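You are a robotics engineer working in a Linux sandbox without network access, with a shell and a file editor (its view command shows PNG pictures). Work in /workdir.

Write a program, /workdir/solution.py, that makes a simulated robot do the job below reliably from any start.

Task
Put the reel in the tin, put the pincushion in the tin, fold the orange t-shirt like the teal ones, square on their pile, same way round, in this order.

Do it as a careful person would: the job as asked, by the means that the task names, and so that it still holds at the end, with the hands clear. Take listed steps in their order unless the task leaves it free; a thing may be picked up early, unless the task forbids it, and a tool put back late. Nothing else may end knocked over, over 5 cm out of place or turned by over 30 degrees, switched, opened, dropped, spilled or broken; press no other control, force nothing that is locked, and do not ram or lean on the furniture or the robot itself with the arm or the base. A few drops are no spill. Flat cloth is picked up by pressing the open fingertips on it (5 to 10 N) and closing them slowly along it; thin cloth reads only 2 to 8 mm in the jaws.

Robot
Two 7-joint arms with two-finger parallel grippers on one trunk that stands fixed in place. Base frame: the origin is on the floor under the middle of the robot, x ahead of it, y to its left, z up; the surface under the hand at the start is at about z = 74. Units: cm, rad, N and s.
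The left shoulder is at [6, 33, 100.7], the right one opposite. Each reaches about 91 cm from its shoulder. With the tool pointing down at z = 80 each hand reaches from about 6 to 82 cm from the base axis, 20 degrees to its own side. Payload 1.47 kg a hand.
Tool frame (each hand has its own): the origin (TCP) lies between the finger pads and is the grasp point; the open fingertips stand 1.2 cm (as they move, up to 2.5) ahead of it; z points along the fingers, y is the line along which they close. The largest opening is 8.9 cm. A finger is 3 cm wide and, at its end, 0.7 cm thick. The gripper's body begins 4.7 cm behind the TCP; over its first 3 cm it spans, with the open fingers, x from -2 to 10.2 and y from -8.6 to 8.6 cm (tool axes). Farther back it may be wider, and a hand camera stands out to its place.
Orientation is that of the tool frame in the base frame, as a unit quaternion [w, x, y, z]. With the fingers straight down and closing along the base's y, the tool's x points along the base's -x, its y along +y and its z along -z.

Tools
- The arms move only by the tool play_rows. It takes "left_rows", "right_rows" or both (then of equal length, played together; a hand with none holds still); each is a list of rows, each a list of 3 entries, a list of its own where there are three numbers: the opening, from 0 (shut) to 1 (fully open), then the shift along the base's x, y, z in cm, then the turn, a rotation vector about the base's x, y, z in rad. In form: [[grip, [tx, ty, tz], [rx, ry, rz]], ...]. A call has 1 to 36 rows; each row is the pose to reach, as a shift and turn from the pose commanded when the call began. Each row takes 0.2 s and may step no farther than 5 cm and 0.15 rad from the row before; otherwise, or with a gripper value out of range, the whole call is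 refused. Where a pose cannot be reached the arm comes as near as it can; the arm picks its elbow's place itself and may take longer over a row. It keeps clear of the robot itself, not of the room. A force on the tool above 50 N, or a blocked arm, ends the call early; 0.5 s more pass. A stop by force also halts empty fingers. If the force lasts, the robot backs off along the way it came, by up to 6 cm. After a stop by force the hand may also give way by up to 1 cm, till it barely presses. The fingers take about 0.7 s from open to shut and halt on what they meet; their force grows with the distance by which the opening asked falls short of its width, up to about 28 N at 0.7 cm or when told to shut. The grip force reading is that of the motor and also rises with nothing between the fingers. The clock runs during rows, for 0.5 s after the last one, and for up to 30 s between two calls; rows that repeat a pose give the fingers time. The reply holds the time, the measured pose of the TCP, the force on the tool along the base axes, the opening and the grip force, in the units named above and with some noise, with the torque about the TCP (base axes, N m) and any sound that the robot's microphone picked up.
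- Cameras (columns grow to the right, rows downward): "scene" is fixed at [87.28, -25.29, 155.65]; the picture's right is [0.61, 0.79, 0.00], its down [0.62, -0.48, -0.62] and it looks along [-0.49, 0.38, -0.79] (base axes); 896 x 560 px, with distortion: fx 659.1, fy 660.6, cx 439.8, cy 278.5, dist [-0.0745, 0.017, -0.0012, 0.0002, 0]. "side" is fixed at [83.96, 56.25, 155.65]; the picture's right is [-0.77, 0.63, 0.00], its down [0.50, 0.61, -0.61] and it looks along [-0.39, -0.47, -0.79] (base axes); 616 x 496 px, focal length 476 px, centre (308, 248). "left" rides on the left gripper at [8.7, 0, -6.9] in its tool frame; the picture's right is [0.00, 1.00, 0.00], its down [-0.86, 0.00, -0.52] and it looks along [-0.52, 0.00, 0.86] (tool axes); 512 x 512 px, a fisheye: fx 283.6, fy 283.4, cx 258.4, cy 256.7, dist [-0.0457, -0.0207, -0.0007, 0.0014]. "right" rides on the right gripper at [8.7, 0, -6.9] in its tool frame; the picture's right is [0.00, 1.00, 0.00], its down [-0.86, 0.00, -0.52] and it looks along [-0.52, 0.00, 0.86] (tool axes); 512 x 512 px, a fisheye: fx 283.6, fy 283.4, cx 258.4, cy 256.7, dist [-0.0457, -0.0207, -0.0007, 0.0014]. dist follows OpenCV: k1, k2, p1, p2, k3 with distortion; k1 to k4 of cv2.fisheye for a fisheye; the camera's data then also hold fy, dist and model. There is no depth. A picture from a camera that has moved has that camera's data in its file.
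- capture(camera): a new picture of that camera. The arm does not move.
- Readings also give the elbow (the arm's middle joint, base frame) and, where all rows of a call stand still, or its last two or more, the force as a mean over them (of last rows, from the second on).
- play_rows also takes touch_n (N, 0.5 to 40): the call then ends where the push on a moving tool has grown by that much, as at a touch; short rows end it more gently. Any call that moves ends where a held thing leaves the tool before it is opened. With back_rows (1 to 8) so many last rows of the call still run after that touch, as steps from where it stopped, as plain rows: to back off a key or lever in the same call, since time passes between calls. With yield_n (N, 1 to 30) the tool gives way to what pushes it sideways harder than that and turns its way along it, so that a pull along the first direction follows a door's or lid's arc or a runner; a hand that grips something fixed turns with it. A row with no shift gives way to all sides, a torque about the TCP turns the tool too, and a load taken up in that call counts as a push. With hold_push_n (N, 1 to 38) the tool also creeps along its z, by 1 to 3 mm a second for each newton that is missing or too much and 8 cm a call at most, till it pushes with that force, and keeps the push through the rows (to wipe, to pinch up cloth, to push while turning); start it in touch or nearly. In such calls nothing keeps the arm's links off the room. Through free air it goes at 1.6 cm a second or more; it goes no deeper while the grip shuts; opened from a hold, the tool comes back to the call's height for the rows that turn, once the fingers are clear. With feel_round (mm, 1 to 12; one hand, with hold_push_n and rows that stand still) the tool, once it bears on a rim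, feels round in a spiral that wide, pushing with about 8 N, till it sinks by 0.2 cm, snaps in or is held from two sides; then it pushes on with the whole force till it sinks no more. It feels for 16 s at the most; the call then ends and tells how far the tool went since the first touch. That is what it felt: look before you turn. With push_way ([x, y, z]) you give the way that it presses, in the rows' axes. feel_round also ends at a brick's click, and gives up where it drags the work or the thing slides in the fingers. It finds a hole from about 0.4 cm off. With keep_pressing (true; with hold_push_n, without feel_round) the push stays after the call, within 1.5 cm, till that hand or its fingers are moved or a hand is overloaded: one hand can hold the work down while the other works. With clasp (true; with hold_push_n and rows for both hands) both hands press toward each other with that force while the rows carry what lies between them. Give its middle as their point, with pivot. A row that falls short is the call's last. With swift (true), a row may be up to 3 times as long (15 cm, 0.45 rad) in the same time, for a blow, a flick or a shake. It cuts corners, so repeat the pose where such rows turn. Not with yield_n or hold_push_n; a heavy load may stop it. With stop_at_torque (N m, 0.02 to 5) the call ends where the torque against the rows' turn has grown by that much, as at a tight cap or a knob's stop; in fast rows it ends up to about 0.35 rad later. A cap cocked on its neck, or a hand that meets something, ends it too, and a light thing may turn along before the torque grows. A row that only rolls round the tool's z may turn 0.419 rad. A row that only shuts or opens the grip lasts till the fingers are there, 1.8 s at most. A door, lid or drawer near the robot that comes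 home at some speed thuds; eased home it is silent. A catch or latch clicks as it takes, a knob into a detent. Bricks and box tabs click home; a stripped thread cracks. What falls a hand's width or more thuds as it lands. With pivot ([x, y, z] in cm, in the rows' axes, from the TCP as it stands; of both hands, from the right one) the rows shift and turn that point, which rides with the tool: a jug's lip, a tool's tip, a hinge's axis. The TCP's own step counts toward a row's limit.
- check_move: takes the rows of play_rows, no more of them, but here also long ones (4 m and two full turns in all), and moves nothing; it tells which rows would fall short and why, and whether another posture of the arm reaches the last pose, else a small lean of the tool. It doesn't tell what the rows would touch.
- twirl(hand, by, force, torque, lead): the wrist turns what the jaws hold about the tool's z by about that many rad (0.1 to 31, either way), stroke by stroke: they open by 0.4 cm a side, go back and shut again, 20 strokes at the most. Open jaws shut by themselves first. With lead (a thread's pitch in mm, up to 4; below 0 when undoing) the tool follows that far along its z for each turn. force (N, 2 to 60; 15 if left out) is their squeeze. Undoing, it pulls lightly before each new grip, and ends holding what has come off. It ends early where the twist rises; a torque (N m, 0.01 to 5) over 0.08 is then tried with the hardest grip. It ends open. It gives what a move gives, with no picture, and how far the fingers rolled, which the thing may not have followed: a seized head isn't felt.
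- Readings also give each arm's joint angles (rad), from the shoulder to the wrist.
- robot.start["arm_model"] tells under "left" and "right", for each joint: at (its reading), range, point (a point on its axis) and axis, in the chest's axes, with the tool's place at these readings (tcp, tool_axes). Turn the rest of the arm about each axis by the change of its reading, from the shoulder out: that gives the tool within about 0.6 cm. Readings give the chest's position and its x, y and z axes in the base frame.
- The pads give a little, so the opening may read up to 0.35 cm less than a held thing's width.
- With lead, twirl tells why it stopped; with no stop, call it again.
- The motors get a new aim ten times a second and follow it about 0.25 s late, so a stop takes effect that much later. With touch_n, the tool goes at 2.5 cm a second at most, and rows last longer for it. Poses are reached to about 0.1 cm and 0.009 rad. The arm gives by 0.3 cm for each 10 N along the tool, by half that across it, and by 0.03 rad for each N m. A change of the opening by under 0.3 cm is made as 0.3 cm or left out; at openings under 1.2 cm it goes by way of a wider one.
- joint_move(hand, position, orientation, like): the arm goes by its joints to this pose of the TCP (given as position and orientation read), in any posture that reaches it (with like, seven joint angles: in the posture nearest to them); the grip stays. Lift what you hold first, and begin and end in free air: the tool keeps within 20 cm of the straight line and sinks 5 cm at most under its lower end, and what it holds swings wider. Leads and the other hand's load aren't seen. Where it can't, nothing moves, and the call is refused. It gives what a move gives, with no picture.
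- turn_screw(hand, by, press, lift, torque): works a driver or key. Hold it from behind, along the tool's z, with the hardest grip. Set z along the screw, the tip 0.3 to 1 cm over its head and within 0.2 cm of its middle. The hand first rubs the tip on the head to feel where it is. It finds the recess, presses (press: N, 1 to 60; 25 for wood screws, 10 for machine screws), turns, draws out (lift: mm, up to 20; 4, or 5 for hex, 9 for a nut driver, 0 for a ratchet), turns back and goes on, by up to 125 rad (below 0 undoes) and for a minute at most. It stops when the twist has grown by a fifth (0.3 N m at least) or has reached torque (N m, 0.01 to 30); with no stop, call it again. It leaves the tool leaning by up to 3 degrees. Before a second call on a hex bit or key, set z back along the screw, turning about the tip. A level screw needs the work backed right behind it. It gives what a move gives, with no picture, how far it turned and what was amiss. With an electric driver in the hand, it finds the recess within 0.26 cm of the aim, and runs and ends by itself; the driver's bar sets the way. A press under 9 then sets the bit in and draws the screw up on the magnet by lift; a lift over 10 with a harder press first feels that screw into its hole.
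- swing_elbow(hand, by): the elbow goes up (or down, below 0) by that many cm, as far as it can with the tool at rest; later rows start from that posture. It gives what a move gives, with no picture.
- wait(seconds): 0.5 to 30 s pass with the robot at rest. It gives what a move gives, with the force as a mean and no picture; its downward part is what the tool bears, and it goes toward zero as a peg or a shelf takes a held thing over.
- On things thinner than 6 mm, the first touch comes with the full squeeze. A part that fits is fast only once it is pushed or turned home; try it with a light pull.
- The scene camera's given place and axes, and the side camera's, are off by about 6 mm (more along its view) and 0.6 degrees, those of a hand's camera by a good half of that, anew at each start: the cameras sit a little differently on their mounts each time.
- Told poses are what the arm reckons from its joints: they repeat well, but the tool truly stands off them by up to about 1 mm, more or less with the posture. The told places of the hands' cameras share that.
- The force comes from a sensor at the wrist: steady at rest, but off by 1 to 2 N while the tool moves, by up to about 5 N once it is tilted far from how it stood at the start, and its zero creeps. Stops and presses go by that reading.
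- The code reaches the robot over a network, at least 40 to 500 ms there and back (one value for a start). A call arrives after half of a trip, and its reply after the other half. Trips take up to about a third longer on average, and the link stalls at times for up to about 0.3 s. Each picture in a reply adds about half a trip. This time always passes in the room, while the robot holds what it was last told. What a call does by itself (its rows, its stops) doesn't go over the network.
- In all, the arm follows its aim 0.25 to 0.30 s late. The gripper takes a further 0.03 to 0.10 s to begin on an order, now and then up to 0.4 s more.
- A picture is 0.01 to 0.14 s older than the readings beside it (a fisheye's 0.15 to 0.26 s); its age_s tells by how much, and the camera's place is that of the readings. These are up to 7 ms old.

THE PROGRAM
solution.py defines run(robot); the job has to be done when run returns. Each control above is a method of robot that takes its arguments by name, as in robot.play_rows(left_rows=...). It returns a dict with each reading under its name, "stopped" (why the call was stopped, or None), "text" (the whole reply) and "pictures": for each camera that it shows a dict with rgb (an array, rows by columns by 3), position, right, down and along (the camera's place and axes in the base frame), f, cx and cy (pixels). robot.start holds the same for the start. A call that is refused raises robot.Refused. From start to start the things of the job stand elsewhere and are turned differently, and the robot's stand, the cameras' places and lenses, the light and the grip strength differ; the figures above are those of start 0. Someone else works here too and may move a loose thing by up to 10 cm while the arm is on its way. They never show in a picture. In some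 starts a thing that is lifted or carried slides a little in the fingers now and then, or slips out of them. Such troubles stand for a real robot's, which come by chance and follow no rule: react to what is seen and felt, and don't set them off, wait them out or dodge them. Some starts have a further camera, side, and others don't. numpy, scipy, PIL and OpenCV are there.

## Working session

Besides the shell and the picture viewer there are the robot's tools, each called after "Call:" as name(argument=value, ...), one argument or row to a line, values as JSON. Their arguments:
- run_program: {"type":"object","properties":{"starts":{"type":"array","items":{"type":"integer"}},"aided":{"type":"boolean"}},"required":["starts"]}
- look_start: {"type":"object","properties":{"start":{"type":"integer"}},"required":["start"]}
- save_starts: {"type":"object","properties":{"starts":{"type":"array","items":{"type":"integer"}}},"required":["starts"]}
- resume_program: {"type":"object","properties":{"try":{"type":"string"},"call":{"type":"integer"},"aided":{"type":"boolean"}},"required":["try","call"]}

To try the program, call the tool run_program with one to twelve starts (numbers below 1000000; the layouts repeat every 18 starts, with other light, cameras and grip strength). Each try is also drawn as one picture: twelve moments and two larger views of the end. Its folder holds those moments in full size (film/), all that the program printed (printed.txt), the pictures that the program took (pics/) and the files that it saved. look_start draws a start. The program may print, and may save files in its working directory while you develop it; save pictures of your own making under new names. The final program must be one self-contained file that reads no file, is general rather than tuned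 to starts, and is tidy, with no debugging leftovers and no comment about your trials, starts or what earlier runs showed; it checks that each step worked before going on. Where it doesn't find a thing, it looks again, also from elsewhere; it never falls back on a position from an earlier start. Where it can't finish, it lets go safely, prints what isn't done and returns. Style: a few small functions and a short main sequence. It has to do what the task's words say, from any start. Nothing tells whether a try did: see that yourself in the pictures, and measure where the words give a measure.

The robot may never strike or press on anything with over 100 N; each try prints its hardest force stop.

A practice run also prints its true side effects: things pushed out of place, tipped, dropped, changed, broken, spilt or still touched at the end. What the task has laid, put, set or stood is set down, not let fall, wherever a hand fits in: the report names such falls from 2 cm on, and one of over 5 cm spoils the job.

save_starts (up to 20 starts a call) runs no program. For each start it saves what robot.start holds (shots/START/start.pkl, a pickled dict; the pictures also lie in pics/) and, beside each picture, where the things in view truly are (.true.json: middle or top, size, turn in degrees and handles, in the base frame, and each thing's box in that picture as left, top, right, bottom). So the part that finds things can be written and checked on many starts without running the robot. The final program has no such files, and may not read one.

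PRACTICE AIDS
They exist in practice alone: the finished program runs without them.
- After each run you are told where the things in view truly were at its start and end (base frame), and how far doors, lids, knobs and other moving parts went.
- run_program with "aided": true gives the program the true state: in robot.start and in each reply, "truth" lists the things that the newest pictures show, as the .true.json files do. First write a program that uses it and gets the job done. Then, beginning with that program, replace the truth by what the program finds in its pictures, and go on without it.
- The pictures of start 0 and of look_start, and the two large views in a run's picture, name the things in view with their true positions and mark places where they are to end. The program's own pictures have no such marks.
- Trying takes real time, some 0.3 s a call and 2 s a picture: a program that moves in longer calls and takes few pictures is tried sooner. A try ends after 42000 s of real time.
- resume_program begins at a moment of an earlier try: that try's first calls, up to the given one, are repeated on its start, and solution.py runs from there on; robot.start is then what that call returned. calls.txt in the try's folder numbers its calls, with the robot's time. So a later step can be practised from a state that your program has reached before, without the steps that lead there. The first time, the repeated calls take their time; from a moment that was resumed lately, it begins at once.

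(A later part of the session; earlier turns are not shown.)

```bash
cd /workdir && cat src/a_motion.py src/e_air.py
```

```text
"""Put the reel and the pincushion in the tin, then fold the orange t-shirt onto the teal pile.

Lengths are in cm in the base frame; tilts and rolls are in degrees.
"""
from contextlib import suppress
from itertools import product

import cv2
import numpy as np
from scipy import ndimage
from scipy.optimize import least_squares
from scipy.spatial.transform import Rotation as Rot

HANDS = ('left', 'right')
OTHER = {'left': 'right', 'right': 'left'}
SIDE = {'left': 1, 'right': -1}
SHOULDER = {h: np.array([6., 33. * SIDE[h], 100.7]) for h in HANDS}
UP = np.array([0., 0., 1.])
TABLE = 74.          # height of the table top
OPEN = 8.88          # widest opening of the jaws
TIPS = 2.4           # how far nearly shut fingertips stand ahead of the TCP
REACH = 63.          # farthest that the wrist is taken from the shoulder


class Failed(Exception):
    """A step didn't work."""


# ---------------------------------------------------------------- geometry

def unit(v):
    v = np.asarray(v, float)
    return v / (np.linalg.norm(v) + 1e-12)


def at(p, z):
    return np.array([p[0], p[1], z], float)


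def level(v):
    return unit(at(v, 0))


def across(v):
    """The level direction a quarter turn to the left of v."""
    return level([-v[1], v[0]])


def turned(v, degrees):
    return Rot.from_rotvec(UP * np.radians(degrees)).apply(v)


def angle(a, b):
    """By how many degrees the level direction b lies to the left of a."""
    return np.degrees(np.arctan2(across(a) @ b, level(a) @ b))


def gap(a, b):
    return float(np.hypot(a[0] - b[0], a[1] - b[1]))


def outward(hand, p):
    return level(at(p, 0) - SHOULDER[hand])


def nearest_hand(*points):
    return min(HANDS, key=lambda h: max(gap(p, SHOULDER[h]) for p in points))


def handiest(*points):
    """The hand that is least stretched or cramped at the points."""
    return min(HANDS, key=lambda h: max(abs(gap(p, SHOULDER[h]) - 55) for p in points))


def wrist_axes(hand, p, z):
    """Tool axes for the direction z with the last joint in mid range: camera outside or on top."""
    x = unit(np.cross(z, across(outward(hand, p - 24.7 * z))))
    return np.stack([x, np.cross(z, x), z], 1)


def wrist(hand, p, z):
    """The wrist's place as seen from the shoulder."""
    return p - 24.7 * z - 7.6 * wrist_axes(hand, p, z)[:, 0] - SHOULDER[hand]


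def lean(way, tilt):
    return np.sin(np.radians(tilt)) * level(way) - np.cos(np.radians(tilt)) * UP


def at_ease(hand, p, z):
    """Whether the arm is neither stretched nor cramped with the tool at p, pointing along z."""
    w = wrist(hand, p, z)
    return 28 < np.linalg.norm(w) < REACH and w @ outward(hand, p) > 22


def least_tilt(hand, p, way, wish=0):
    """The lean toward way that is nearest to wish and leaves the arm at ease, or None."""
    tilts = sorted(range(-44, 91, 2), key=lambda t: abs(t - wish))
    return next((tilt for tilt in tilts if at_ease(hand, p, lean(way, tilt))), None)


def rolled(hand, p, z, roll):
    return Rot.from_matrix(wrist_axes(hand, p, z)) * Rot.from_rotvec([0, 0, np.radians(roll)])


def roll_of(hand, p, turn):
    axes = turn.as_matrix()
    x = wrist_axes(hand, p, axes[:, 2]).T @ axes[:, 0]
    return np.degrees(np.arctan2(x[1], x[0]))


def facing(hand, p, tilt=0):
    """Tool orientation at p that leans away from the shoulder by tilt, or as the reach needs it."""
    needed = least_tilt(hand, p, outward(hand, p), tilt)
    if needed is None:
        needed = 60 if gap(p, SHOULDER[hand]) > 50 else -44
    return rolled(hand, p, lean(outward(hand, p), needed), 0)


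def squared(hand, p, camera, way, tilt=0):
    """Orientation with the camera on the given side, leaning toward way by tilt or as the reach needs it."""
    needed = least_tilt(hand, p, way, tilt)
    if needed is None:
        return None
    z = lean(way, needed)
    x = Rot.from_rotvec(across(way) * -np.radians(needed)).apply(level(camera))
    return Rot.from_matrix(np.stack([x, np.cross(z, x), z], 1))


def beside(hand, p, closing):
    """The camera's side, away from the shoulder, for jaws that close along the given line."""
    return across(closing) * (1 if across(closing) @ outward(hand, p) >= 0 else -1)


def upright(hand, p, closing, tilt=0):
    """Orientation with both fingertips level, closing along the given line, leaning only for reach."""
    way = beside(hand, p, closing)
    return squared(hand, p, way, way, tilt)


def slanted(hand, p, camera, scoop=0, paired=False):
    """Orientation with its x near the camera's way and the tool pointing to the left of that by about scoop, or None.

    Paired with the other hand, the wrist never leans toward it.
    """
    camera, side, wish = level(camera), across(camera), np.degrees(np.arcsin(unit(camera)[2]))
    tilts = [tilt for tilt in range(-24, 71, 3) if not paired or (tilt - wish) * camera[1] * SIDE[hand] < 1]
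    for slope, tilt in sorted(product(range(-60, 61, 3), tilts), key=lambda t: 2.5 * abs(t[0] - scoop) + abs(t[1] - wish)):
        down = lean(side, slope)
        z = np.cos(np.radians(tilt)) * down + np.sin(np.radians(tilt)) * camera
        if at_ease(hand, p, z):
            y = np.cross(down, camera)
            return Rot.from_matrix(np.stack([np.cross(y, z), y, z], 1))
    return None


def in_reach(hand, p, turn):
    """The pose, leant outward about the fingertips if the arm would not reach it otherwise."""
    tips, nudge = p + TIPS * turn.apply(UP), Rot.from_rotvec(across(outward(hand, p)) * -.02)
    for _ in range(50):
        stretch = [np.linalg.norm(wrist(hand, p, t.apply(UP))) for t in (turn, nudge * turn)]
        if stretch[0] < REACH + .5 or stretch[1] > stretch[0]:
            break
        turn = nudge * turn
        p = tips - TIPS * turn.apply(UP)
    return p, turn


def tips_at(p, turn, clearance):
    """The TCP's place when the nearly shut fingertips are so far above the table at p."""
    x, y, z = turn.as_matrix().T
    knuckles = .6 + 5.8 * abs(y[2]) - 7 * abs(z[2])
    return at(p, TABLE + max(clearance + .8 * abs(x[2]) + .7 * abs(y[2]), knuckles)) - TIPS * z


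def carrying(hand, p, clearance, camera):
    """A waypoint with the fingertips so far above p, or as near as they get, and the camera on the given side."""
    way = outward(hand, p)
    for back in range(40):
        turn = squared(hand, at(p - back * way, TABLE + clearance + TIPS), camera, way)
        if turn is not None:
            return tips_at(p - back * way, turn, clearance), turn, None
    raise Failed('a place is out of reach')


def touching(hand, p, clearance, camera, scoop=0, paired=False):
    """Like carrying, but with both fingertips level, or the left-pointing slope given by scoop, where reach allows."""
    turn = slanted(hand, at(p, TABLE + clearance + TIPS), camera, scoop, paired)
    return carrying(hand, p, clearance, camera) if turn is None else (tips_at(p, turn, clearance), turn, None)


def elbow_up(hand, p, tilt):
    """Joint angles for p with the elbow on top and the tool leaning outward."""
    way = outward(hand, p)
    w = wrist(hand, p, lean(way, tilt))
    upper, fore = 29.77, 35.13
    bend = np.arccos(np.clip((w @ w - upper ** 2 - fore ** 2) / (2 * upper * fore), -1, 1))
    q2 = np.arctan2(w @ way, w[2]) - np.arctan2(fore * np.sin(bend), upper + fore * np.cos(bend)) - .177
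    q4 = bend + .4
    return [-SIDE[hand] * np.arctan2(way[1], way[0]), q2, 0., q4, 0., np.pi - np.radians(tilt) - q2 - q4, 0.]


def between(hand, a, b, t):
    """The pose at the share t of the way from a to b, with lean and roll blended as the arm sees them."""
    def plane(p):
        return np.stack([outward(hand, p), across(outward(hand, p)), UP], 1)

    p = a[0] + (b[0] - a[0]) * t
    za, zb = (plane(pose[0]).T @ pose[1].apply(UP) for pose in (a, b))
    ra, rb = roll_of(hand, a[0], a[1]), roll_of(hand, b[0], b[1])
    return p, rolled(hand, p, plane(p) @ unit(za + (zb - za) * t), ra + (rb - ra) * t), a[2] + (b[2] - a[2]) * t


# ---------------------------------------------------------------- the robot

def colour_curves(rgb):
    """Curves that take a hand camera's tint out, judged by the gripper's white body and its open fingers."""
    patches = rgb[485:505, 200:312], np.hstack([rgb[345:385, 118:140], rgb[345:385, 378:400]])
    tint = np.sqrt(np.prod([patch.mean((0, 1)) + 1 for patch in patches], axis=0))
    gains = np.clip(tint.mean() / tint * (1.01, 1.01, .98), .75, 1.33)
    curves = [np.interp(range(256), (0, 238, 255), (0, 238 * gain, 255)) for gain in gains]
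    return np.dstack(curves).clip(0, 255).round().astype('u1')


class Rig:
    """Moves the hands through waypoints (place, orientation, opening in cm); None keeps a value."""

    def __init__(self, robot):
        self.robot = robot
        self.state = dict(robot.start)
        self.jaws = {h: self.opening(h) for h in HANDS}
        self.curves = {h: colour_curves(robot.start['pictures'][h]['rgb']) for h in HANDS}

    def call(self, tool, **arguments):
        reply = getattr(self.robot, tool)(**arguments)
        self.state.update(reply)
        return reply

    def place(self, hand):
        return np.array(self.state[hand + '_position'], float)

    def turn(self, hand):
        return Rot.from_quat(np.roll(self.state[hand + '_orientation'], -1))

    def opening(self, hand):
        return self.state[hand + '_opening']

    def force(self, hand):
        return np.array(self.state[hand + '_contact_force'], float)

    def picture(self, hand, fresh=True):
        """A new picture of a hand's camera, or that of the start, in true colours."""
        picture = (self.call('capture', camera=hand) if fresh else self.robot.start)['pictures'][hand]
        rgb = cv2.LUT(np.ascontiguousarray(picture['rgb'], 'u1'), self.curves[hand])
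        return dict(picture, rgb=rgb, jaws=self.opening(hand))

    def unwind(self):
        """Take both empty hands by the joints to where their elbows are up and their wrists in mid range."""
        low = [hand for hand in HANDS if self.place(hand)[2] < TABLE + 20]
        if low:
            self.move({hand: (at(self.place(hand), TABLE + 22), None, None) for hand in low})
        for hand in HANDS:
            p = np.array([48., 27. * SIDE[hand], 108.])
            turn = rolled(hand, p, lean(outward(hand, p), 24), 0)
            self.call('joint_move', hand=hand, position=p.tolist(), orientation=np.roll(turn.as_quat(), 1).tolist(),
                      like=[float(q) for q in elbow_up(hand, p, 24)])

    def untwist(self, busy=()):
        """Unwind if an upper arm has turned so far that its elbow could swing out; an arm that withdraws does so sooner."""
        twisted = [abs(self.state[hand + '_joint angles'][2]) > (1.5 if hand in busy else .65) for hand in HANDS]
        if any(twisted) and all(self.jaws.values()):
            with suppress(self.robot.Refused):
                self.unwind()

    def raise_elbow(self, hand):
        """Bring the elbow back on top if it has drifted to a side."""
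        way = level(wrist(hand, self.place(hand), self.turn(hand).apply(UP)))
        if abs((np.array(self.state[hand + '_elbow']) - SHOULDER[hand]) @ across(way)) > 8:
            self.call('swing_elbow', hand=hand, by=10)

    def _rows(self, ways, step, turn):
        now = {h: (self.place(h), self.turn(h), self.jaws[h]) for h in ways}
        poses = {h: [now[h]] for h in ways}
        for k in range(max(map(len, ways.values()))):
            aims, count = {}, 1
            for hand, way in ways.items():
                point = way[k] if k < len(way) else (None, None, None)
                p, aim, jaws = (old if new is None else new for old, new in zip(now[hand], point))
                aims[hand] = (*in_reach(hand, p, aim), jaws)
                count = max(count, *point[3:], int(np.ceil(np.linalg.norm(aims[hand][0] - now[hand][0]) / step)))
            for _ in range(8):
                legs = {h: [now[h]] + [between(h, now[h], aims[h], (i + 1) / count) for i in range(count)] for h in ways}
                widest = max((b[1] * a[1].inv()).magnitude() for leg in legs.values() for a, b in zip(leg, leg[1:]))
                if widest <= turn:
                    break
                count = min(max(count + 1, int(count * widest / turn)), 72)
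            for hand in ways:
                poses[hand] += legs[hand][1:]
            now = aims
        return poses

    def move(self, ways, step=4.8, **options):
        """Play the waypoints of one or both hands; a fourth entry is a leg's least number of rows.

        Returns True if the hands got there without a stop.
        """
        ways = {h: way if isinstance(way, list) else [way] for h, way in ways.items()}
        poses = self._rows(ways, step, .43 if options.get('swift') else .143)
        for first in range(0, max(map(len, poses.values())) - 1, 36):
            rows = {}
            for hand, path in poses.items():
                p0, turn0, _ = path[first]
                part = path[first + 1:first + 37]
                rows[hand + '_rows'] = [[float(np.clip(jaws / OPEN, 0, 1)), (p - p0).tolist(),
                                         (turn * turn0.inv()).as_rotvec().tolist()] for p, turn, jaws in part]
                self.jaws[hand] = part[-1][2]
            if self.call('play_rows', **rows, **options)['stopped']:
                return False
        return all(np.linalg.norm(self.place(h) - poses[h][-1][0]) < 1.5 for h in ways)

    def travel(self, hand, p, turn, jaws=None):
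        """Waypoints that take a hand to p over everything on the table."""
        here, safe = self.place(hand), TABLE + 15
        way = [(at(here, safe), None, None)] if here[2] < safe - 2 and gap(here, p) > 4 else []
        if p[2] < safe - 2 and gap(here, p) > 4:
            way.append((at(p, safe), turn, jaws))
        return way + [(p, turn, jaws)]

    def rest(self, hand):
        """Waypoints that take a hand out of the other's way."""
        p = np.array([37., 36. if hand == 'left' else -44., 120.])
        return self.travel(hand, p, facing(hand, p), OPEN)

    def reach(self, aims):
        """Take hands to their aims (place, orientation, opening); a hand without one, which is empty, makes room."""
        self.untwist(aims)
        ways = {hand: self.travel(hand, *aim) for hand, aim in aims.items()}
        for hand, aim in aims.items():
            other = OTHER[hand]
            if other not in aims and gap(self.place(other), self.rest(other)[-1][0]) > 5:
                ways[other] = self.rest(other)
                if gap(self.place(other), aim[0]) < 35:
                    ways[hand] = [(None, None, None)] * len(ways[other]) + ways[hand]
        arrived = self.move(ways)
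        for hand in ways:
            self.raise_elbow(hand)
        return arrived


# ---------------------------------------------------------------- holding cloth

def has_cloth(rig, *hands):
    return all(.06 < rig.opening(hand) < 1.8 for hand in hands)


def pinch(rig, grips, depth, scoop=0):
    """Gather an edge of the cloth with one or both hands; grips gives each (edge point, inward way, camera's side).

    The inner finger pins the cloth so far from its edge while the outer one, lower by the scoop, sweeps up to it.
    """
    width, starts, ends = depth + 1.9, {}, {}
    for hand, (edge, inward, camera) in grips.items():
        p, turn, _ = touching(hand, edge + depth * inward, -.05, camera, scoop * np.sign(across(camera) @ inward), scoop > 0)
        ends[hand] = p + UP * width / 2 * abs(turn.apply([0, 1, 0])[2])
        starts[hand] = ends[hand] - inward * width / 2, turn
    rig.reach({hand: (p + 5 * UP, turn, width) for hand, (p, turn) in starts.items()})
    free = {hand: rig.force(hand)[2] for hand in grips}
    rig.move({hand: [(p + UP, None, None, 2), (p, None, None, 2)] for hand, (p, _) in starts.items()})
    closing = {}
    for hand, (p, _) in starts.items():
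        z = rig.place(hand)[2] - np.clip((7 - rig.force(hand)[2] + free[hand]) / 22, -.6, .4)
        closing[hand] = [(at(p, z), None, None), (at(ends[hand], z), None, 0, 3)]
    rig.move(closing)
    if not has_cloth(rig, *grips):
        let_go(rig, {hand: -inward * 2 for hand, (_, inward, _) in grips.items()})
        return False
    return True


def let_go(rig, sweeps, width=3.2):
    """Open the hands, sweep each along its vector so that the gathered edge lies down, and rise."""
    ways = {}
    for hand, sweep in sweeps.items():
        p = rig.place(hand) + UP * width / 2 * abs(rig.turn(hand).apply([0, 1, 0])[2])
        rows, up = 1 + int(np.linalg.norm(sweep) / 2), 9 * UP * (p[2] < TABLE + 25)
        ways[hand] = [(p, None, width), (p + sweep, None, None, rows), (p + sweep + up, None, None)]
    rig.move(ways, step=3.6)


def spread(frame, span, cameras, path):
    """Waypoints for both hands, span apart across the frame, from (along, clearance) pairs."""
    return {hand: [carrying(hand, frame.spot(along, SIDE[hand] * span / 2), clearance, cameras[hand])
                   for along, clearance in path] for hand in HANDS}


# ---------------------------------------------------------------- opening the shirt by its sleeves

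HANG = np.array([59., 17., 131.])     # where the left hand holds the shirt up
HANG_WAY = np.array([-.47, .88, 0.])  # where the held tip points then, so that the other sleeve hangs toward the right hand


def find_flap(scene, toward=None):
    """The flap that sticks out farthest from the heap, or toward a given side: its middle and the way it points."""
    heap = scene.find('shirt')
    view = Map(scene.picture, at(heap.middle, TABLE + 1), 36, .2)
    mask = see_shirt(view, scene.table.covers(view.points))
    cloth, blunt = view.points[mask], view.points[view.morph(mask, cv2.MORPH_OPEN, 5 if toward is None else 2.5)]
    tip = blunt[(np.linalg.norm(blunt - cloth.mean(0), axis=1) if toward is None else blunt @ toward).argmax()]
    flap = cloth[np.linalg.norm(cloth - tip, axis=1) < (6 if toward is None else 4.2)].mean(0)
    return flap, level(unit(tip - flap) + unit(tip - cloth.mean(0)))


def take_flap(rig, p, way):
    """Grip a flap across, with the left hand if it can; returns the hand and whether the tip is on the camera's side."""
    rated = []
    for hand, side, twist in product(HANDS, (1, -1), (0, 15, -15, 30, -30)):
        camera = side * turned(way, twist)
        turn = squared(hand, at(p, TABLE + 6), camera, beside(hand, p, across(camera)))
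        if turn is not None:
            strain = tilt_of(turn) + max(abs(roll_of(hand, p, turn)) - 125, 0) + 20 * (side != SIDE[hand])
            rated.append((strain + .8 * abs(twist) + 55 * (hand == 'right'), hand, side, turn))
    if not rated:
        raise Failed('the shirt is out of reach')
    _, hand, side, turn = min(rated, key=lambda r: r[0])
    slant = turn.apply(UP) @ way
    low = tips_at(p + way * (.7 + 2 * max(slant, 0)), turn, .3 - .3 * abs(slant))
    rig.reach({hand: (low + 6 * UP, turn, 5.6)})
    rig.move({hand: [(low + 1.5 * UP, None, None, 2), (low, None, None, 3), (None, None, 0)]})
    return hand, side


def rise(rig, hand):
    """A waypoint that lifts the shirt off the table."""
    here = rig.place(hand)
    return carrying(hand, here - 6 * outward(hand, here), 38, rig.turn(hand).apply([1, 0, 0]) + 1e-3 * outward(hand, here))


def pass_flap(rig, scene, lane, side):
    """Lay the flap that the right hand holds within the left hand's reach, pointing to the table's edge."""
    inward, spot = scene.table.inward, lane.spot(HEM_DEPTH - 8)
    camera = -side * inward
    rig.move({'right': [rise(rig, 'right'), carrying('right', spot + 30 * inward, 42, camera),
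                        carrying('right', spot + 5 * inward, 8, camera), carrying('right', spot, .5, camera),
                        (None, None, 5.), carrying('right', spot, 9, camera)]})
    scene.last['shirt'] = Thing(spot + 14 * inward, inward, 36, 18)


def take_sleeve(rig, scene, lane, toward):
    """Get the heap's outermost flap into the left hand; returns whether its tip is on the camera's side."""
    for _ in range(5):
        hand, side = take_flap(rig, *find_flap(scene, toward))
        if not has_cloth(rig, hand):
            let_go(rig, {hand: 0 * UP}, 5.6)
        elif hand == 'left':
            return side
        else:
            pass_flap(rig, scene, lane, side)
            toward = -scene.table.inward
    raise Failed('the shirt could not be picked up')


def side_look(target, z, back, tilt=58, jaws=OPEN):
    """The right hand's pose at height z that points at the target from so far away."""
    p = at(target - back * outward('right', target), z)
    return p, rolled('right', p, lean(outward('right', p), tilt), 0), jaws


def lowest_ray(picture, top, ahead):
    """The line of sight to the hanging shirt that dips most steeply in the direction ahead, or None."""
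    view = Map(picture, top - 42 * UP, 28, .15, rows=-UP, columns=across(ahead))
    found = view.blobs(view.morph(view.colour('orange'), cv2.MORPH_OPEN, .6), 8)
    if not found:
        return None
    cloth = view.points[found[0]]
    low = cloth[cloth[:, 2] < cloth[:, 2].min() + .4]
    return unit(low[np.linalg.norm(low - low[low[:, 2].argmin()], axis=1) < 4].mean(0) - picture['position'])


def lowest_tip(rig, top):
    """The lowest tip of the shirt that hangs from top, from two looks of the right hand side by side; or None."""
    ahead, eyes, rays = turned(outward('right', top), -15), [], []
    p, turn, _ = side_look(top, 92, 14, 63)
    for shift in (-7, 7):
        rig.move({'right': [(p + shift * across(ahead), turn, OPEN), (None, None, None)]})
        picture = rig.picture('right')
        eyes.append(np.array(picture['position']))
        rays.append(lowest_ray(picture, top, ahead))
        if rays[-1] is None:
            return None
    far = np.linalg.lstsq(np.stack([rays[0], -rays[1]], 1), eyes[1] - eyes[0], rcond=None)[0]
    a, b = (eye + f * ray for eye, f, ray in zip(eyes, far, rays))
    return (a + b) / 2 if np.linalg.norm(a - b) < 2.5 and gap(a, top) < 15 and a[2] > TABLE + 6 else None


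def take_other_sleeve(rig, side):
    """Hold the shirt up with the left hand and grip its lowest tip with the right one."""
    top = HANG - 8 * HANG_WAY - 4 * outward('left', HANG)
    turn = squared('left', HANG, side * HANG_WAY, outward('left', HANG))
    rig.move({'left': [rise(rig, 'left'), (HANG, turn, None), (None, None, None, 2)],
              'right': [(None, None, OPEN), side_look(top - 7 * across(outward('right', top)), 92, 17)]})
    for attempt in range(4):
        if not has_cloth(rig, 'left'):
            break
        tip = lowest_tip(rig, top)
        if tip is None:
            rig.move({'left': (HANG - 5 * UP, None, None)})
        else:
            z = tip[2] + 2 + .6 * attempt
            rig.move({'right': [side_look(tip, z + 1.5, 8, 70, 5.), side_look(tip, z, -.3, 71, 5.), (None, None, 0)]}, step=4)
            if has_cloth(rig, *HANDS):
                return True
            rig.move({'right': [(None, None, 5.), side_look(tip, z, 9, 68)]})
    return False


def leave_laid(rig, scene, sweeps, width):
    """Let go of the shirt if both hands have got down to the table with it; else put it down and return False."""
    if any(rig.place(hand)[2] > TABLE + 10 for hand in HANDS):
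        put_down(rig, scene)
        return False
    let_go(rig, sweeps, width)
    return True


def open_by_sleeves(rig, scene, lane, toward):
    """Take the shirt by both sleeves and lay it down with its hem flat and away from the robot.

    A stretched arm will have to lean over its sleeve to reach the hem, so it leaves that nearer to the table's edge.
    """
    table, side = scene.table, take_sleeve(rig, scene, lane, toward)
    if not take_other_sleeve(rig, side):
        put_down(rig, scene)
        return False
    span = np.linalg.norm(np.subtract(*[rig.place(h) + 1.5 * rig.turn(h).apply(UP) for h in HANDS])) + 3
    frame = Frame(lane.spot(HEM_DEPTH, 2.5), table.inward)
    far = next((d for d in range(31, 0, -1) if stretch(frame.moved(d).reversed(), 0, span) < 88), 0)
    near = np.clip(far - 26, -3, 4)
    cameras = {'left': side * table.left, 'right': table.left}
    ways = spread(frame, span, cameras, [(far, 37), (far, 28), (near, 14), (near / 2 + 4, 10)])
    for hand, way in ways.items():
        spot = frame.spot(9, SIDE[hand] * span / 2)
        nearer = np.interp(gap(spot, SHOULDER[hand]), (68, 79), (0, 3.5))
        way.append(carrying(hand, spot - nearer * frame.way, 1.5, cameras[hand]))
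    rig.move(ways, step=4.2)
    return leave_laid(rig, scene, {hand: table.left * SIDE[hand] for hand in HANDS}, 3.5)


# ---------------------------------------------------------------- laying it flat by its hem

def hem_corners(cloth, rim, ahead):
    """The ends of the cloth's straight far edge, for the left and the right hand; None if it is no hem."""
    def on_edge(way):
        return np.sum(rim @ way > (cloth @ way).max() - 1.2)

    frame = Frame(cloth.mean(0), max((turned(ahead, a) for a in range(-36, 37, 2)), key=on_edge))
    q = frame.local(cloth)
    far = q[q[:, 0] > q[:, 0].max() - 3.]
    sides = np.sort(far[:, 1])
    run = max(np.split(sides, np.flatnonzero(np.diff(sides) > 1) + 1), key=np.ptp)
    if not 27 < np.ptp(run) < 33.8:
        return None
    return {hand: frame.spot(extent(frame, cloth, frame.way, end - 2.5 * SIDE[hand]), end)
            for hand, end in (('left', run[-1]), ('right', run[0]))}


def lay_by_hem(rig, scene, corners, now, lane):
    """Lift the shirt by the corners of its hem, so that it hangs open, and lay it collar first in the lane.

    A collar that comes down on the table, not at its edge, needs a longer pull to draw the shirt smooth.
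    """
    hem = Frame((corners['left'] + corners['right']) / 2, -across(corners['left'] - corners['right']))
    insets = {h: np.interp(gap(corners[h], SHOULDER[h]), (74, 86), (2, 1.2)) for h in HANDS}
    if not pinch(rig, {h: (corners[h] - insets[h] * hem.way, -SIDE[h] * hem.left, hem.way) for h in HANDS}, 2.8):
        return False
    span = min(gap(*corners.values()) - 3.6, 26.4)
    pull = 45.5 if scene.table.depth(lane.spot(45)) > 6 else 43
    lifted, start = now.moved(43).reversed(), lane.moved(2 + pull + shortfall(lane)).reversed()
    ways = spread(hem, span, dict.fromkeys(HANDS, hem.way), [(-4, 10)])
    for frame in (lifted.toward(start, share) for share in np.linspace(0, 1, 4)):
        for hand, way in spread(frame, span, dict.fromkeys(HANDS, frame.way), [(0, 46)]).items():
            ways[hand] += way
    rig.move(ways, step=4.6)
    rig.move(spread(start, span, dict.fromkeys(HANDS, start.way), [(0, 39), (pull - 13, 4), (pull, .8)]), step=4)
    return leave_laid(rig, scene, dict.fromkeys(HANDS, 0 * UP), 4.4)


def lies_flat(scene, frame, cloth, rim):
    """Whether the shirt lies face down with its sides straight and its shoulders and sleeves out."""
    q = frame.local(rim)
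    sides = np.abs(outside(FLAT, q[np.abs(q[:, 0] - 12) < 7]))
    shoulders = [(extent(frame, cloth, frame.way, side, 2), side) for side in (-6, 6)]
    view = Map(scene.picture, frame.spot(24), 14, .3)
    return (len(sides) > 12 and np.percentile(sides, 85) < 2
            and all(along > 39 or scene.table.depth(frame.spot(along, side)) < 1 for along, side in shoulders)
            and all(half_widths(frame, cloth, sign, range(24, 37)).max() > 17.7 for sign in (1, -1))
            and view.area(view.colour('yellow')) < 10)


def aim_at_collar(table, frame, cloth):
    """The frame turned about the hem's middle to run through the collar, if that lies smooth on the table."""
    def unlike(middle):
        rest = ends - np.interp(np.abs(sides - middle), FLAT[:4:-1, 1], FLAT[:4:-1, 0])
        return np.std(rest - np.polyval(np.polyfit(sides, rest, 1), sides))

    sides = np.arange(-11, 11.1, .4)
    ends = np.array([extent(frame, cloth, frame.way, side, .25) for side in sides]).clip(0)
    middle = min(np.arange(-3.5, 3.6, .1), key=unlike)
    clear = unlike(middle) < .35 and table.depth(frame.spot(44)) > 3
    return Frame(frame.origin, frame.spot(44, middle) - frame.origin) if clear else frame


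def lay_out(rig, scene, first, lane):
    """Bring the shirt from its heap to lie flat and face down in the lane; returns its frame and its points.

    Where no hem shows, it starts again from the tip that the right hand held, which hung lowest and so is a corner.
    """
    now, toward, laid = None, None, False
    for _ in range(8):
        if now is None:
            now = first if open_by_sleeves(rig, scene, first, toward) else None
            toward, laid = -scene.table.left, False
            continue
        cloth, rim = look_at_cloth(scene, now.spot(24 if laid else 29), 48 if laid else 40)
        if laid:
            frame = fit(FLAT, rim, lane.moved(shortfall(lane)))
            if lies_flat(scene, frame, cloth, rim):
                return aim_at_collar(scene.table, frame, cloth), cloth
            rig.unwind()
        corners = hem_corners(cloth, rim, -now.way)
        if corners is None:
            now = None
        elif lay_by_hem(rig, scene, corners, now, lane):
            now, laid = lane, True
    raise Failed('the shirt could not be laid out flat')
```

```bash
cd /workdir && cat src/f_fold.py src/g_pile.py src/z_main.py src/dbg.py which.py
```

```text
# ---------------------------------------------------------------- folding

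CREASE = 8.3        # how far from the middle line the sides are folded
APART = 13.6        # how far apart the hands hold an end of the folded shirt
GRIP = 3.8          # how deep the shoulders are gripped, so that the folded sleeves are held too
OVERLAP = 1.9       # how far beyond the hem the hands take the shoulders


def turn_in(rig, frame, edge, end, lift):
    """Pinch a point of the shirt's side, lift it till the cloth hangs free and lay it over at end; False if missed."""
    inward, depth = -np.sign(frame.local(edge)[1]) * frame.left, 3.
    start = edge + depth * inward
    hand, half = handiest(start, start + .3 * (end - start)), gap(start, end) / 2
    camera = beside(hand, (start + end) / 2, inward)
    if not pinch(rig, {hand: (edge, inward, camera)}, depth):
        return False
    sideways, lengthways = inward * (inward @ (end - start)), frame.way * (frame.way @ (end - start))
    arc = [(.22, 0, .45 * half + 3), (.55, 0, half + 1.5 + lift), (.8, .4, .55 * half + 3 + .4 * lift), (1, 1, 1.9)]
    rig.move({hand: [touching(hand, start + over * sideways + along * lengthways, clearance, camera)
                     for over, along, clearance in arc]}, step=3)
    let_go(rig, {hand: 3.5 * inward})
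    return True


def finger_fits(scene, p):
    """Whether a fingertip can come down on the table at p."""
    return scene.table.depth(p) > 1.2 and all(scene.last[name].distance(p) > 3.2 for name in ('tin', 'pile'))


def fold_sleeve(rig, scene, frame, cloth, sign):
    """Turn one side of the shirt in by its sleeve."""
    stations = np.arange(25, 37, .5)
    widths = half_widths(frame, cloth, sign, stations)
    best = np.argmax(widths - .3 * np.abs(stations - 30))
    along, width = stations[best], widths[best]
    while width > 17 and not finger_fits(scene, frame.spot(along, sign * (width + 2))):
        width -= .3
    return turn_in(rig, frame, frame.spot(along, sign * width), frame.spot(along, sign * (2 * CREASE - width + 4.3)), 0)


def fold_corner(rig, frame, cloth, sign):
    """Turn in a corner of the hem that has not followed its sleeve."""
    q = frame.local(cloth) * (1, sign)
    along = q[np.argmax(q[:, 1] - .35 * q[:, 0]), 0] + 2.2
    width = half_widths(frame, cloth, sign, [along])[0]
    end = frame.spot(min(along, 3 + max(q[:, 0].min(), 0)), sign * np.clip(16.5 - width, 2.6, 4.6))
    return turn_in(rig, frame, frame.spot(along, sign * width), end, 2)


def strip_frame(frame, cloth):
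    """The frame of the shirt with its sides folded in, which lies about at the given frame."""
    box = rectangle(cloth, frame.way)
    middle = Frame(box.middle, box.way)
    return middle.moved(-extent(middle, cloth, -box.way, 0, 2))


def see_strip(scene, frame):
    cloth, _ = look_at_cloth(scene, frame.spot(22), 46, .7)
    return strip_frame(frame, cloth), cloth


def fold_sides(rig, scene, frame, cloth):
    """Fold both sides in; returns the frame and the points of the strip."""
    folds = {-1: 0, 1: 0}
    for _ in range(9):
        sleeves = [sign for sign in folds if half_widths(frame, cloth, sign, range(24, 37)).max() > CREASE + 6]
        corners = [sign for sign in folds if half_widths(frame, cloth, sign, range(1, 10)).max() > 11.2 and folds[sign] < 2]
        if not sleeves and not corners:
            return strip_frame(frame, cloth), cloth
        for sign in sleeves or corners:
            if not (fold_sleeve(rig, scene, frame, cloth, sign) if sleeves else fold_corner(rig, frame, cloth, sign)):
                break
            folds[sign] += not sleeves
        cloth = see_strip(scene, frame)[1]
    raise Failed('the sides of the shirt are not folded in')


class Pair:
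    """Both hands side by side on an end of the shirt, closing along it; the frames point away from the robot.

    A hand's camera is on its outer side if the wrist rolls so far. The wrists lean apart, the more if it doesn't.
    """

    def __init__(self, rig, frames):
        self.rig, self.sides, self.held = rig, {}, {}
        for hand in HANDS:
            roll = max(abs(angle(outward(hand, f.spot(0, SIDE[hand] * APART / 2)), SIDE[hand] * f.left)) for f in frames)
            self.sides[hand] = SIDE[hand] if roll < 156 else -SIDE[hand]
        self.lean = .1 if self.sides == SIDE else .36

    def camera(self, hand, frame):
        return self.sides[hand] * (frame.left - self.lean * SIDE[hand] * UP)

    def take(self, frame, cloth, depth, scoop):
        """Pinch the cloth's near end; returns how far along the frame the hands hold it, or None."""
        side = APART / 2 - 3.5 * self.lean
        ends = {hand: -extent(frame, cloth, -frame.way, -SIDE[hand] * APART / 2) for hand in HANDS}
        middle = np.mean([*ends.values()])
        self.held = {hand: (end - middle, SIDE[hand] * (side - .2)) for hand, end in ends.items()}
        grips = {hand: (frame.spot(end, SIDE[hand] * side), frame.way, self.camera(hand, frame)) for hand, end in ends.items()}
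        return middle + depth if pinch(self.rig, grips, depth, scoop) else None

    def carry(self, path, step=3.2):
        """Take what the hands hold through (frame, clearance, scoop, least rows); returns whether they kept it."""
        self.rig.move({hand: [(*touching(hand, frame.spot(*self.held[hand]), clearance, self.camera(hand, frame),
                                         -scoop * self.sides[hand], True), rows)
                              for frame, clearance, scoop, rows in path] for hand in HANDS}, step=step)
        return has_cloth(self.rig, *HANDS)


def pull_in(frame):
    """How far the strip is drawn toward its collar, so that both hands reach beyond its hem."""
    pulls = np.arange(22, 5, -2)
    return float(np.interp(81, [stretch(frame, pull - OVERLAP - 3, APART) for pull in pulls], pulls))


def place_strip(rig, scene, frame, cloth):
    """Slide the strip to where its shoulders lie on the table and both hands can fold it."""
    def lacks(middle):
        strip = middle.moved(-21)
        pull = pull_in(strip)
        corners = np.array([strip.spot(along, side) for along in (0, 44) for side in (-9, 9)])
        return [5.3 - scene.table.depth(corners).min(),
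                2 - space(middle.box(44, 20), scene.last['tin']),
                -7 - space(middle.moved(pull / 2 - 2).box(40 + pull, 20), scene.last['pile']),
                29 - min(gap(strip.spot(38 + pull, -SIDE[h] * APART / 2), SHOULDER[OTHER[h]]) for h in HANDS),
                stretch(strip, pull - OVERLAP - 3, APART) - 84,
                stretch(strip, 41, APART) - 80,
                stretch(strip, 39 + pull, APART) - 84]

    for _ in range(3):
        goal = settle(frame.moved(21), lambda f: [*lacks(f), .3 * abs(frame.local(f.spot(-17))[1])])
        if max(lacks(frame.moved(21))) < 1.8 or goal.near(frame.moved(21), 1, 3):
            break
        along, side = frame.local(goal.spot(21)) - (42, 0)
        lead = 12 if along < -abs(side) else 32
        slide(rig, frame.moved(lead), goal.moved(lead - 21))
        frame, cloth = see_strip(scene, goal.moved(-21))
    return frame, cloth


def fold_across(rig, frame, cloth):
    """Draw the strip nearer and bring its shoulders over its hem; returns the frame of the folded shirt, or None."""
    pull = pull_in(frame)
    end = frame.moved(pull - OVERLAP).reversed()
    pair = Pair(rig, [end.moved(-42), end])
    grip = pair.take(end, cloth, GRIP, 6)
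    if grip is None:
        return None
    back = grip - pull
    legs = [[(grip, 2), (back, 3)], [(.8 * back, 10.8), (.5 * back, 18)], [(.22 * back, 12.4)], [(0, 3.4)]]
    if not all(pair.carry([(end.moved(along), clearance, 0, 1) for along, clearance in leg]) for leg in legs):
        return None
    let_go(rig, dict.fromkeys(HANDS, 4 * end.way - .8 * UP))
    return end.moved(-8)


def fold(rig, scene, frame, cloth):
    """Fold the flat shirt; returns the frame at the middle of the bundle, pointing to its collar."""
    frame, cloth = fold_sides(rig, scene, frame, cloth)
    for _ in range(4):
        box = rectangle(cloth, frame.way)
        if box.length < 37 or box.width > 25:
            raise Failed('the sides of the shirt did not stay folded in')
        frame, cloth = place_strip(rig, scene, frame, cloth)
        bundle = fold_across(rig, frame, cloth)
        if bundle:
            return bundle
        put_down(rig, scene)
        frame, cloth = see_strip(scene, frame)
    raise Failed('the shoulders of the shirt could not be gripped')


# ---------------------------------------------------------------- onto the pile

def see_bundle(scene, frame, under=0.):
    return see_folded(scene, frame, under + 1.2, ('orange',))


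def unreachable(scene, frame):
    """What a place of a folded shirt lacks for both hands to take it up or lay it there."""
    back = frame.reversed()
    return [-1 - scene.table.depth(frame.box().outline()).min(), 1 - space(frame.box(), scene.last['tin']),
            stretch(back, 8, APART) - 79, .25 * (stretch(back, 8, APART) - 70)]


def bring_together(rig, scene, bundle, pile):
    """Slide the pile, and if need be the folded shirt, to where both hands reach them; returns the shirt's place."""
    def pile_lacks(frame):
        crowding = 3 - space(frame.box(), bundle.box())
        return [*unreachable(scene, frame), stretch(frame.reversed(), -11, APART) - 83, .3 * crowding]

    def bundle_lacks(frame):
        fingers = np.array([frame.spot(-14, side * APART / 2) for side in (1, -1)])
        return [*unreachable(scene, frame), 2.5 - space(frame.box(), goal.box()), 3.5 - scene.table.depth(fingers).min()]

    bundle, _ = see_bundle(scene, bundle)
    goal = settle(Frame(pile.frame.origin, bundle.way), pile_lacks)
    aside = settle(bundle, bundle_lacks)
    for _ in range(3):
        if max(bundle_lacks(bundle)) < 1.5 or bundle.near(aside, 2, 10):
            break
        slide(rig, bundle, aside, .5)
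        bundle, _ = see_bundle(scene, aside)
    pile.slide_to(goal, 2.5, 12)
    return see_bundle(scene, bundle)


def lay_on_pile(rig, bundle, cloth, pile):
    """Lift the folded shirt by its fold, bring its collar to the pile's, and lay it down from there."""
    pair = Pair(rig, [bundle.moved(-8), pile.moved(-8), pile.moved(11)])
    grip = pair.take(bundle, cloth, 3, 12)
    if grip is None:
        return False
    hang, end = extent(bundle, cloth, bundle.way, 0, 9) - grip, pile.moved(grip - 1.3)
    lifted, above, high = bundle.moved(grip + 5), end.moved(hang), PILE_HEIGHT + hang + 4
    if not pair.carry([(bundle.moved(grip + 1), 6, 12, 1), (lifted, high, 12, 1), (lifted.toward(above, .5), high, 20, 1),
                       (above, high, 20, 1), (above, high, 20, 3)]):
        return False
    pair.carry([(end.moved(along), PILE_HEIGHT + clearance, scoop, 1) for along, clearance, scoop in
                [(hang - 1.5, hang - 1, 20), (.5 * hang, .5 * hang + 1.5, 20), (2, 4, 12), (0, 1.2, 12)]], 2.5)
    let_go(rig, dict.fromkeys(HANDS, 1.5 * UP - pile.way))
    return True


def misfit(frame, cloth, under):
    """The largest distance between an edge of the cloth and that of the cloth under it."""
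    top, below = frame.local(cloth), frame.local(under)
    return np.abs([top.min(0) - below.min(0), top.max(0) - below.max(0)]).max()


def put_on_pile(rig, scene, bundle, pile):
    """Returns whether the shirt came to lie square on the pile."""
    for _ in range(4):
        bundle, cloth = bring_together(rig, scene, bundle, pile)
        box = rectangle(cloth, bundle.way)
        if box.length > 30 or box.width > 27:
            raise Failed('the shirt did not stay folded')
        if lay_on_pile(rig, bundle, cloth, pile.frame):
            pile.loaded = True
            return misfit(pile.frame, see_bundle(scene, pile.frame, PILE_HEIGHT)[1], pile.cloth) < 2.8
        put_down(rig, scene)
    raise Failed('the folded shirt could not be gripped')


# ---------------------------------------------------------------- the job

def put_down(rig, scene):
    """Lower what is held onto the table with one hand, at a free place if it is up in the air, and let go."""
    holding = [hand for hand in HANDS if not rig.jaws[hand] and rig.opening(hand) > .06]
    if not holding:
        return
    scene.last['shirt'] = None if has_cloth(rig, *holding) else scene.last['shirt']
    spot, inward = free_spot(scene, 14), scene.table.inward
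    hand = min(holding, key=lambda h: gap(spot, SHOULDER[h]))
    if not rig.jaws[OTHER[hand]]:
        let_go(rig, {OTHER[hand]: 0 * UP})
    height, camera = rig.place(hand)[2] - TABLE, outward(hand, spot)
    if height > 14:
        rig.reach({hand: carrying(hand, spot + 12 * inward, height, camera)})
        rig.move({hand: carrying(hand, spot, 5, camera)})
    rig.move({hand: (at(rig.place(hand), TABLE + 3), None, None)}, step=1.5, touch_n=4)
    scene.last['shirt'] = scene.last['shirt'] or Thing(at(rig.place(hand) + 6 * inward, TABLE), inward, 30, 20)
    let_go(rig, {hand: 0 * UP}, 6)


def fold_onto(rig, scene, pile):
    """Fold the shirt onto the pile, starting afresh once if it gets away; returns whether it lies square."""
    first, lane = make_room(rig, scene, pile)
    aside = pile.frame
    for tries_left in (1, 0):
        try:
            frame, cloth = lay_out(rig, scene, first, lane)
            return put_on_pile(rig, scene, fold(rig, scene, frame, cloth), pile)
        except Failed:
            if pile.loaded or not tries_left:
                raise
            put_down(rig, scene)
            pile.slide_to(aside, 3, 12)


def fold_shirt(rig, scene):
    """Fold the shirt onto the pile, and slide back what was moved for it."""
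    pile, tin_home = Pile(rig, scene), scene.find('tin').middle
    try:
        square = fold_onto(rig, scene, pile)
    finally:
        put_down(rig, scene)
        back = pile.go_home(), return_tin(rig, scene, tin_home)
    stack = rectangle(pile.cloth, pile.frame.way)
    if not square or stack.length > 25.4 or stack.width > 21.4:
        raise Failed('the shirt does not lie square on the pile')
    if not all(back):
        raise Failed('the pile or the tin is not back in its place')


def run(robot):
    rig, scene = Rig(robot), None
    to_do = ['put the reel in the tin', 'put the pincushion in the tin', 'fold the shirt onto the pile']
    try:
        scene = Scene(rig)
        for name in ('reel', 'pincushion'):
            put_in_tin(rig, scene, name)
            to_do.pop(0)
        fold_shirt(rig, scene)
        to_do = ['see that the reel and the pincushion are still in the tin']
        for name in ('reel', 'pincushion'):
            put_in_tin(rig, scene, name)
    except (Failed, robot.Refused, ValueError, ArithmeticError) as trouble:
        print(f"Not done: {', '.join(to_do)} ({trouble}).")
        if scene:
            with suppress(Failed, robot.Refused):
                put_down(rig, scene)
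    rig.untwist()
    rig.move({hand: rig.rest(hand) for hand in HANDS})

import json, time, pickle
LOG = open('log.txt', 'w'); T0 = time.time()
def log(*a): print(*a, file=LOG, flush=True)
_call = Rig.call
def _logged(self, tool, **a):
    import sys
    r = _call(self, tool, **a); self.n = getattr(self, 'n', 0) + 1; L = self.state
    f = sys._getframe(1); who = []
    while f and len(who) < 3 and f.f_code.co_name != '<module>':
        if f.f_code.co_name not in ('move', 'picture', 'reach', 'view', 'g', '<lambda>'): who.append(f'{f.f_code.co_name}:{f.f_lineno}')
        f = f.f_back
    if tool == 'capture':
        p = r['pictures'][a['camera']]
        meta = {k: (v.tolist() if hasattr(v, 'tolist') else v) for k, v in p.items() if k != 'rgb'}
        meta['jaws'] = L.get(a['camera'] + '_opening'); meta['who'] = who; meta['truth'] = shirt_truth(self)
        name = f"c{self.n:03d}_{a['camera']}"
        json.dump(meta, open(name + '.json', 'w')); cv2.imwrite(name + '.png', p['rgb'][..., ::-1])
        T = meta['truth']
        log(f'#{self.n} pic', name, who[:2], json.dumps([T['own_corners'], T['neck'], T['lies_open'], T['top_z']]) if T and who[-1][:3] not in ('put', 'fin', '__i', 'pic') else '')
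    else:
        hs = [h for h in HANDS if h + '_rows' in a or a.get('hand') == h]
        log(f'#{self.n}', tool[:5], len(a.get('left_rows') or a.get('right_rows') or []), who[:2], 't=%.1f r=%d' % (L['clock'], time.time() - T0),
            *[f"{h[0].upper()}{np.round(self.place(h),1).tolist()} F{np.round(self.force(h),1).tolist()} o={self.opening(h)} e={L[h+'_elbow'][1]:.0f} q={np.round(L[h+'_joint angles'],1).tolist()}".replace(', ', ',') for h in hs])
        extra = [l for l in r['text'].split('\n') if not l.startswith(('left_', 'right_', 'clock', 'chest', 'left joints', 'right joints'))]
        if extra: log('   TEXT', extra)
    if L['clock'] > LIMIT and tool == 'capture': log('M time'); raise SystemExit
    return r
Rig.call = _logged
def shirt_truth(rig):
    for t in rig.state.get('truth') or []:
        if t['name'] == 'orange t-shirt': return t
S = {}
def r1(x): return str(np.round(x, 1).tolist()).replace(', ', ',')
def hook(name, after=None, before=None):
    f = globals()[name]
    def g(*a, **k):
        if before: before(*a, **k)
        r = f(*a, **k)
        if after:
            try: after(r, *a, **k)
            except Exception as e: log('M hook', name, repr(e))
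        return r
    globals()[name] = g
_init = Scene.__init__
def _scene(self, rig): S['rig'] = rig; S['scene'] = self; _init(self, rig)
Scene.__init__ = _scene
def snap(*a, **k): S['rig'].call('capture', camera='scene')
def rel(f): tb = S['scene'].table; return f'(s{f.origin @ tb.left:.1f} d{tb.depth(f.origin):.1f} a{angle(tb.inward, f.way):.0f})'
def tr(frame=None):
    T = shirt_truth(S['rig'])
    if T: P = np.array(T['own_corners'] + [T['neck']]); return r1(P if frame is None else frame.local(P)) + f" z{T['top_z']}"
def teal(frame):
    return [(r1(frame.local(np.array(t['centre']))), round((t['yaw'] + 90 - angle(UP[::-1], frame.way) + 90) % 180 - 90)) for t in S['rig'].state.get('truth') or [] if 'teal' in t['name']]
def profile(frame, cloth, stations): return ' '.join(r1(half_widths(frame, cloth, s, stations)) for s in (1, -1))
def clock(): return 't%.0f' % S['rig'].state['clock']
_carry = Pair.carry
def _split(self, path, step=3.2):
    r = _carry(self, path, step)
    if len(path) < 3: log('M  leg', r, [S['rig'].opening(h) for h in HANDS])
    return r
Pair.carry = _split
_unwind = Rig.unwind
def _unw(self): log('M unwind', clock()); _unwind(self); log('M unwound', clock(), [r1(self.state[h + '_joint angles']) for h in HANDS])
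Rig.unwind = _unw
hook('choose_lanes', lambda r, *a: log('M lanes', clock(), rel(r[0]), rel(r[1]), shortfall(r[1])))
hook('slide_tin', lambda r, *a: log('M tin slid'))
hook('take_flap', lambda r, rig, p, w: log('M flap', r, r1(p), 'o', rig.opening(r[0]), 'S3', r1(shirt_truth(rig)['own_corners'][3]) if shirt_truth(rig) else ''))
hook('lowest_tip', lambda r, rig, top: log('M tip', None if r is None else r1(r), 'S2,h1', r1(shirt_truth(rig)['own_corners'][2:0:-1]) if shirt_truth(rig) else ''))
hook('take_other_sleeve', lambda r, rig, *a: (log('M other', r, rig.opening('left'), rig.opening('right')), snap()))
hook('hem_corners', lambda r, *a: log('M hem', clock(), r and r1(gap(*r.values()))))
hook('pinch', lambda r, rig, grips, *a: log('M grip', r, [rig.opening(h) for h in grips]))
hook('lies_flat', lambda r, scene, frame, *a: log('M flat', clock(), r, rel(frame), tr(frame)))
hook('aim_at_collar', lambda r, tb, frame, c: log('M aim', r1(angle(frame.way, r.way))))
hook('slide', lambda r, rig, a, b, *c: log('M slide', rel(a), rel(b), c))
hook('press', lambda r, rig, hand, p, f: log('M press', r1(rig.place(hand)[2] - p[2]), r1(rig.force(hand))))
hook('turn_in', lambda r, rig, frame, edge, end, lift: log('M side', r1(frame.local(edge)), r1(frame.local(end))))
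hook('see_strip', lambda r, *a: log('M strip', clock(), rel(r[0]), profile(*r, (2, 10, 20, 30, 37)), 'L', r1([extent(*r, r[0].way, s) for s in (6.8, 0, -6.8)]), tr(r[0]) or ''))
hook('fold_across', lambda r, rig, frame, cloth: log('M across', r1(pull_in(frame)), r and rel(r)))
def _folded(r, scene, frame, lift, colours):
    b = rectangle(r[1], r[0].way)
    log('M see', clock(), '+'.join(colours), lift, rel(r[0]), r1([b.length, b.width]), 'ends', r1([extent(*r, s * r[0].way, 0, 9) for s in (-1, 1)]), profile(*r, (-8, 0, 7)),
        teal(r[0]) if lift > 3 else '', tr(r[0]) if 'orange' in colours else '')
hook('see_folded', _folded)
hook('misfit', lambda r, f, c, u: log('M misfit', r1(r), r1(f.local(c).min(0) - f.local(u).min(0)), r1(f.local(c).max(0) - f.local(u).max(0))))
hook('pick', lambda r, rig, sc, name, hand: log('M pick', name, hand, r))
LIMIT = 540
_run = run
def run(robot):
    try: _run(robot)
    except SystemExit: print('time')
WHICH={(39.74, 23.71, 108.97): 0, (37.83, 26.69, 106.56): 1, (46.1, -4.05, 97.48): 2, (38.13, 52.19, 110.51): 3, (46.26, -1.21, 103.63): 4, (37.47, 27.2, 110.48): 5, (41.91, 19.74, 101.53): 6, (49.62, 30.4, 101.66): 7, (41.04, 49.24, 108.72): 8, (43.5, 15.67, 105.31): 9, (48.36, 41.55, 102.19): 10, (45.52, -8.29, 99.76): 11, (40.27, 22.82, 105.77): 12, (38.64, 42.9, 105.39): 13, (41.6, 48.78, 105.79): 14, (38.33, 25.85, 105.91): 15, (44.21, 13.63, 106.52): 16, (44.2, 29.98, 104.23): 17}
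def which(robot): return min(WHICH.items(), key=lambda kv: np.linalg.norm(np.array(kv[0])-robot.start["left_position"]))[1]
```

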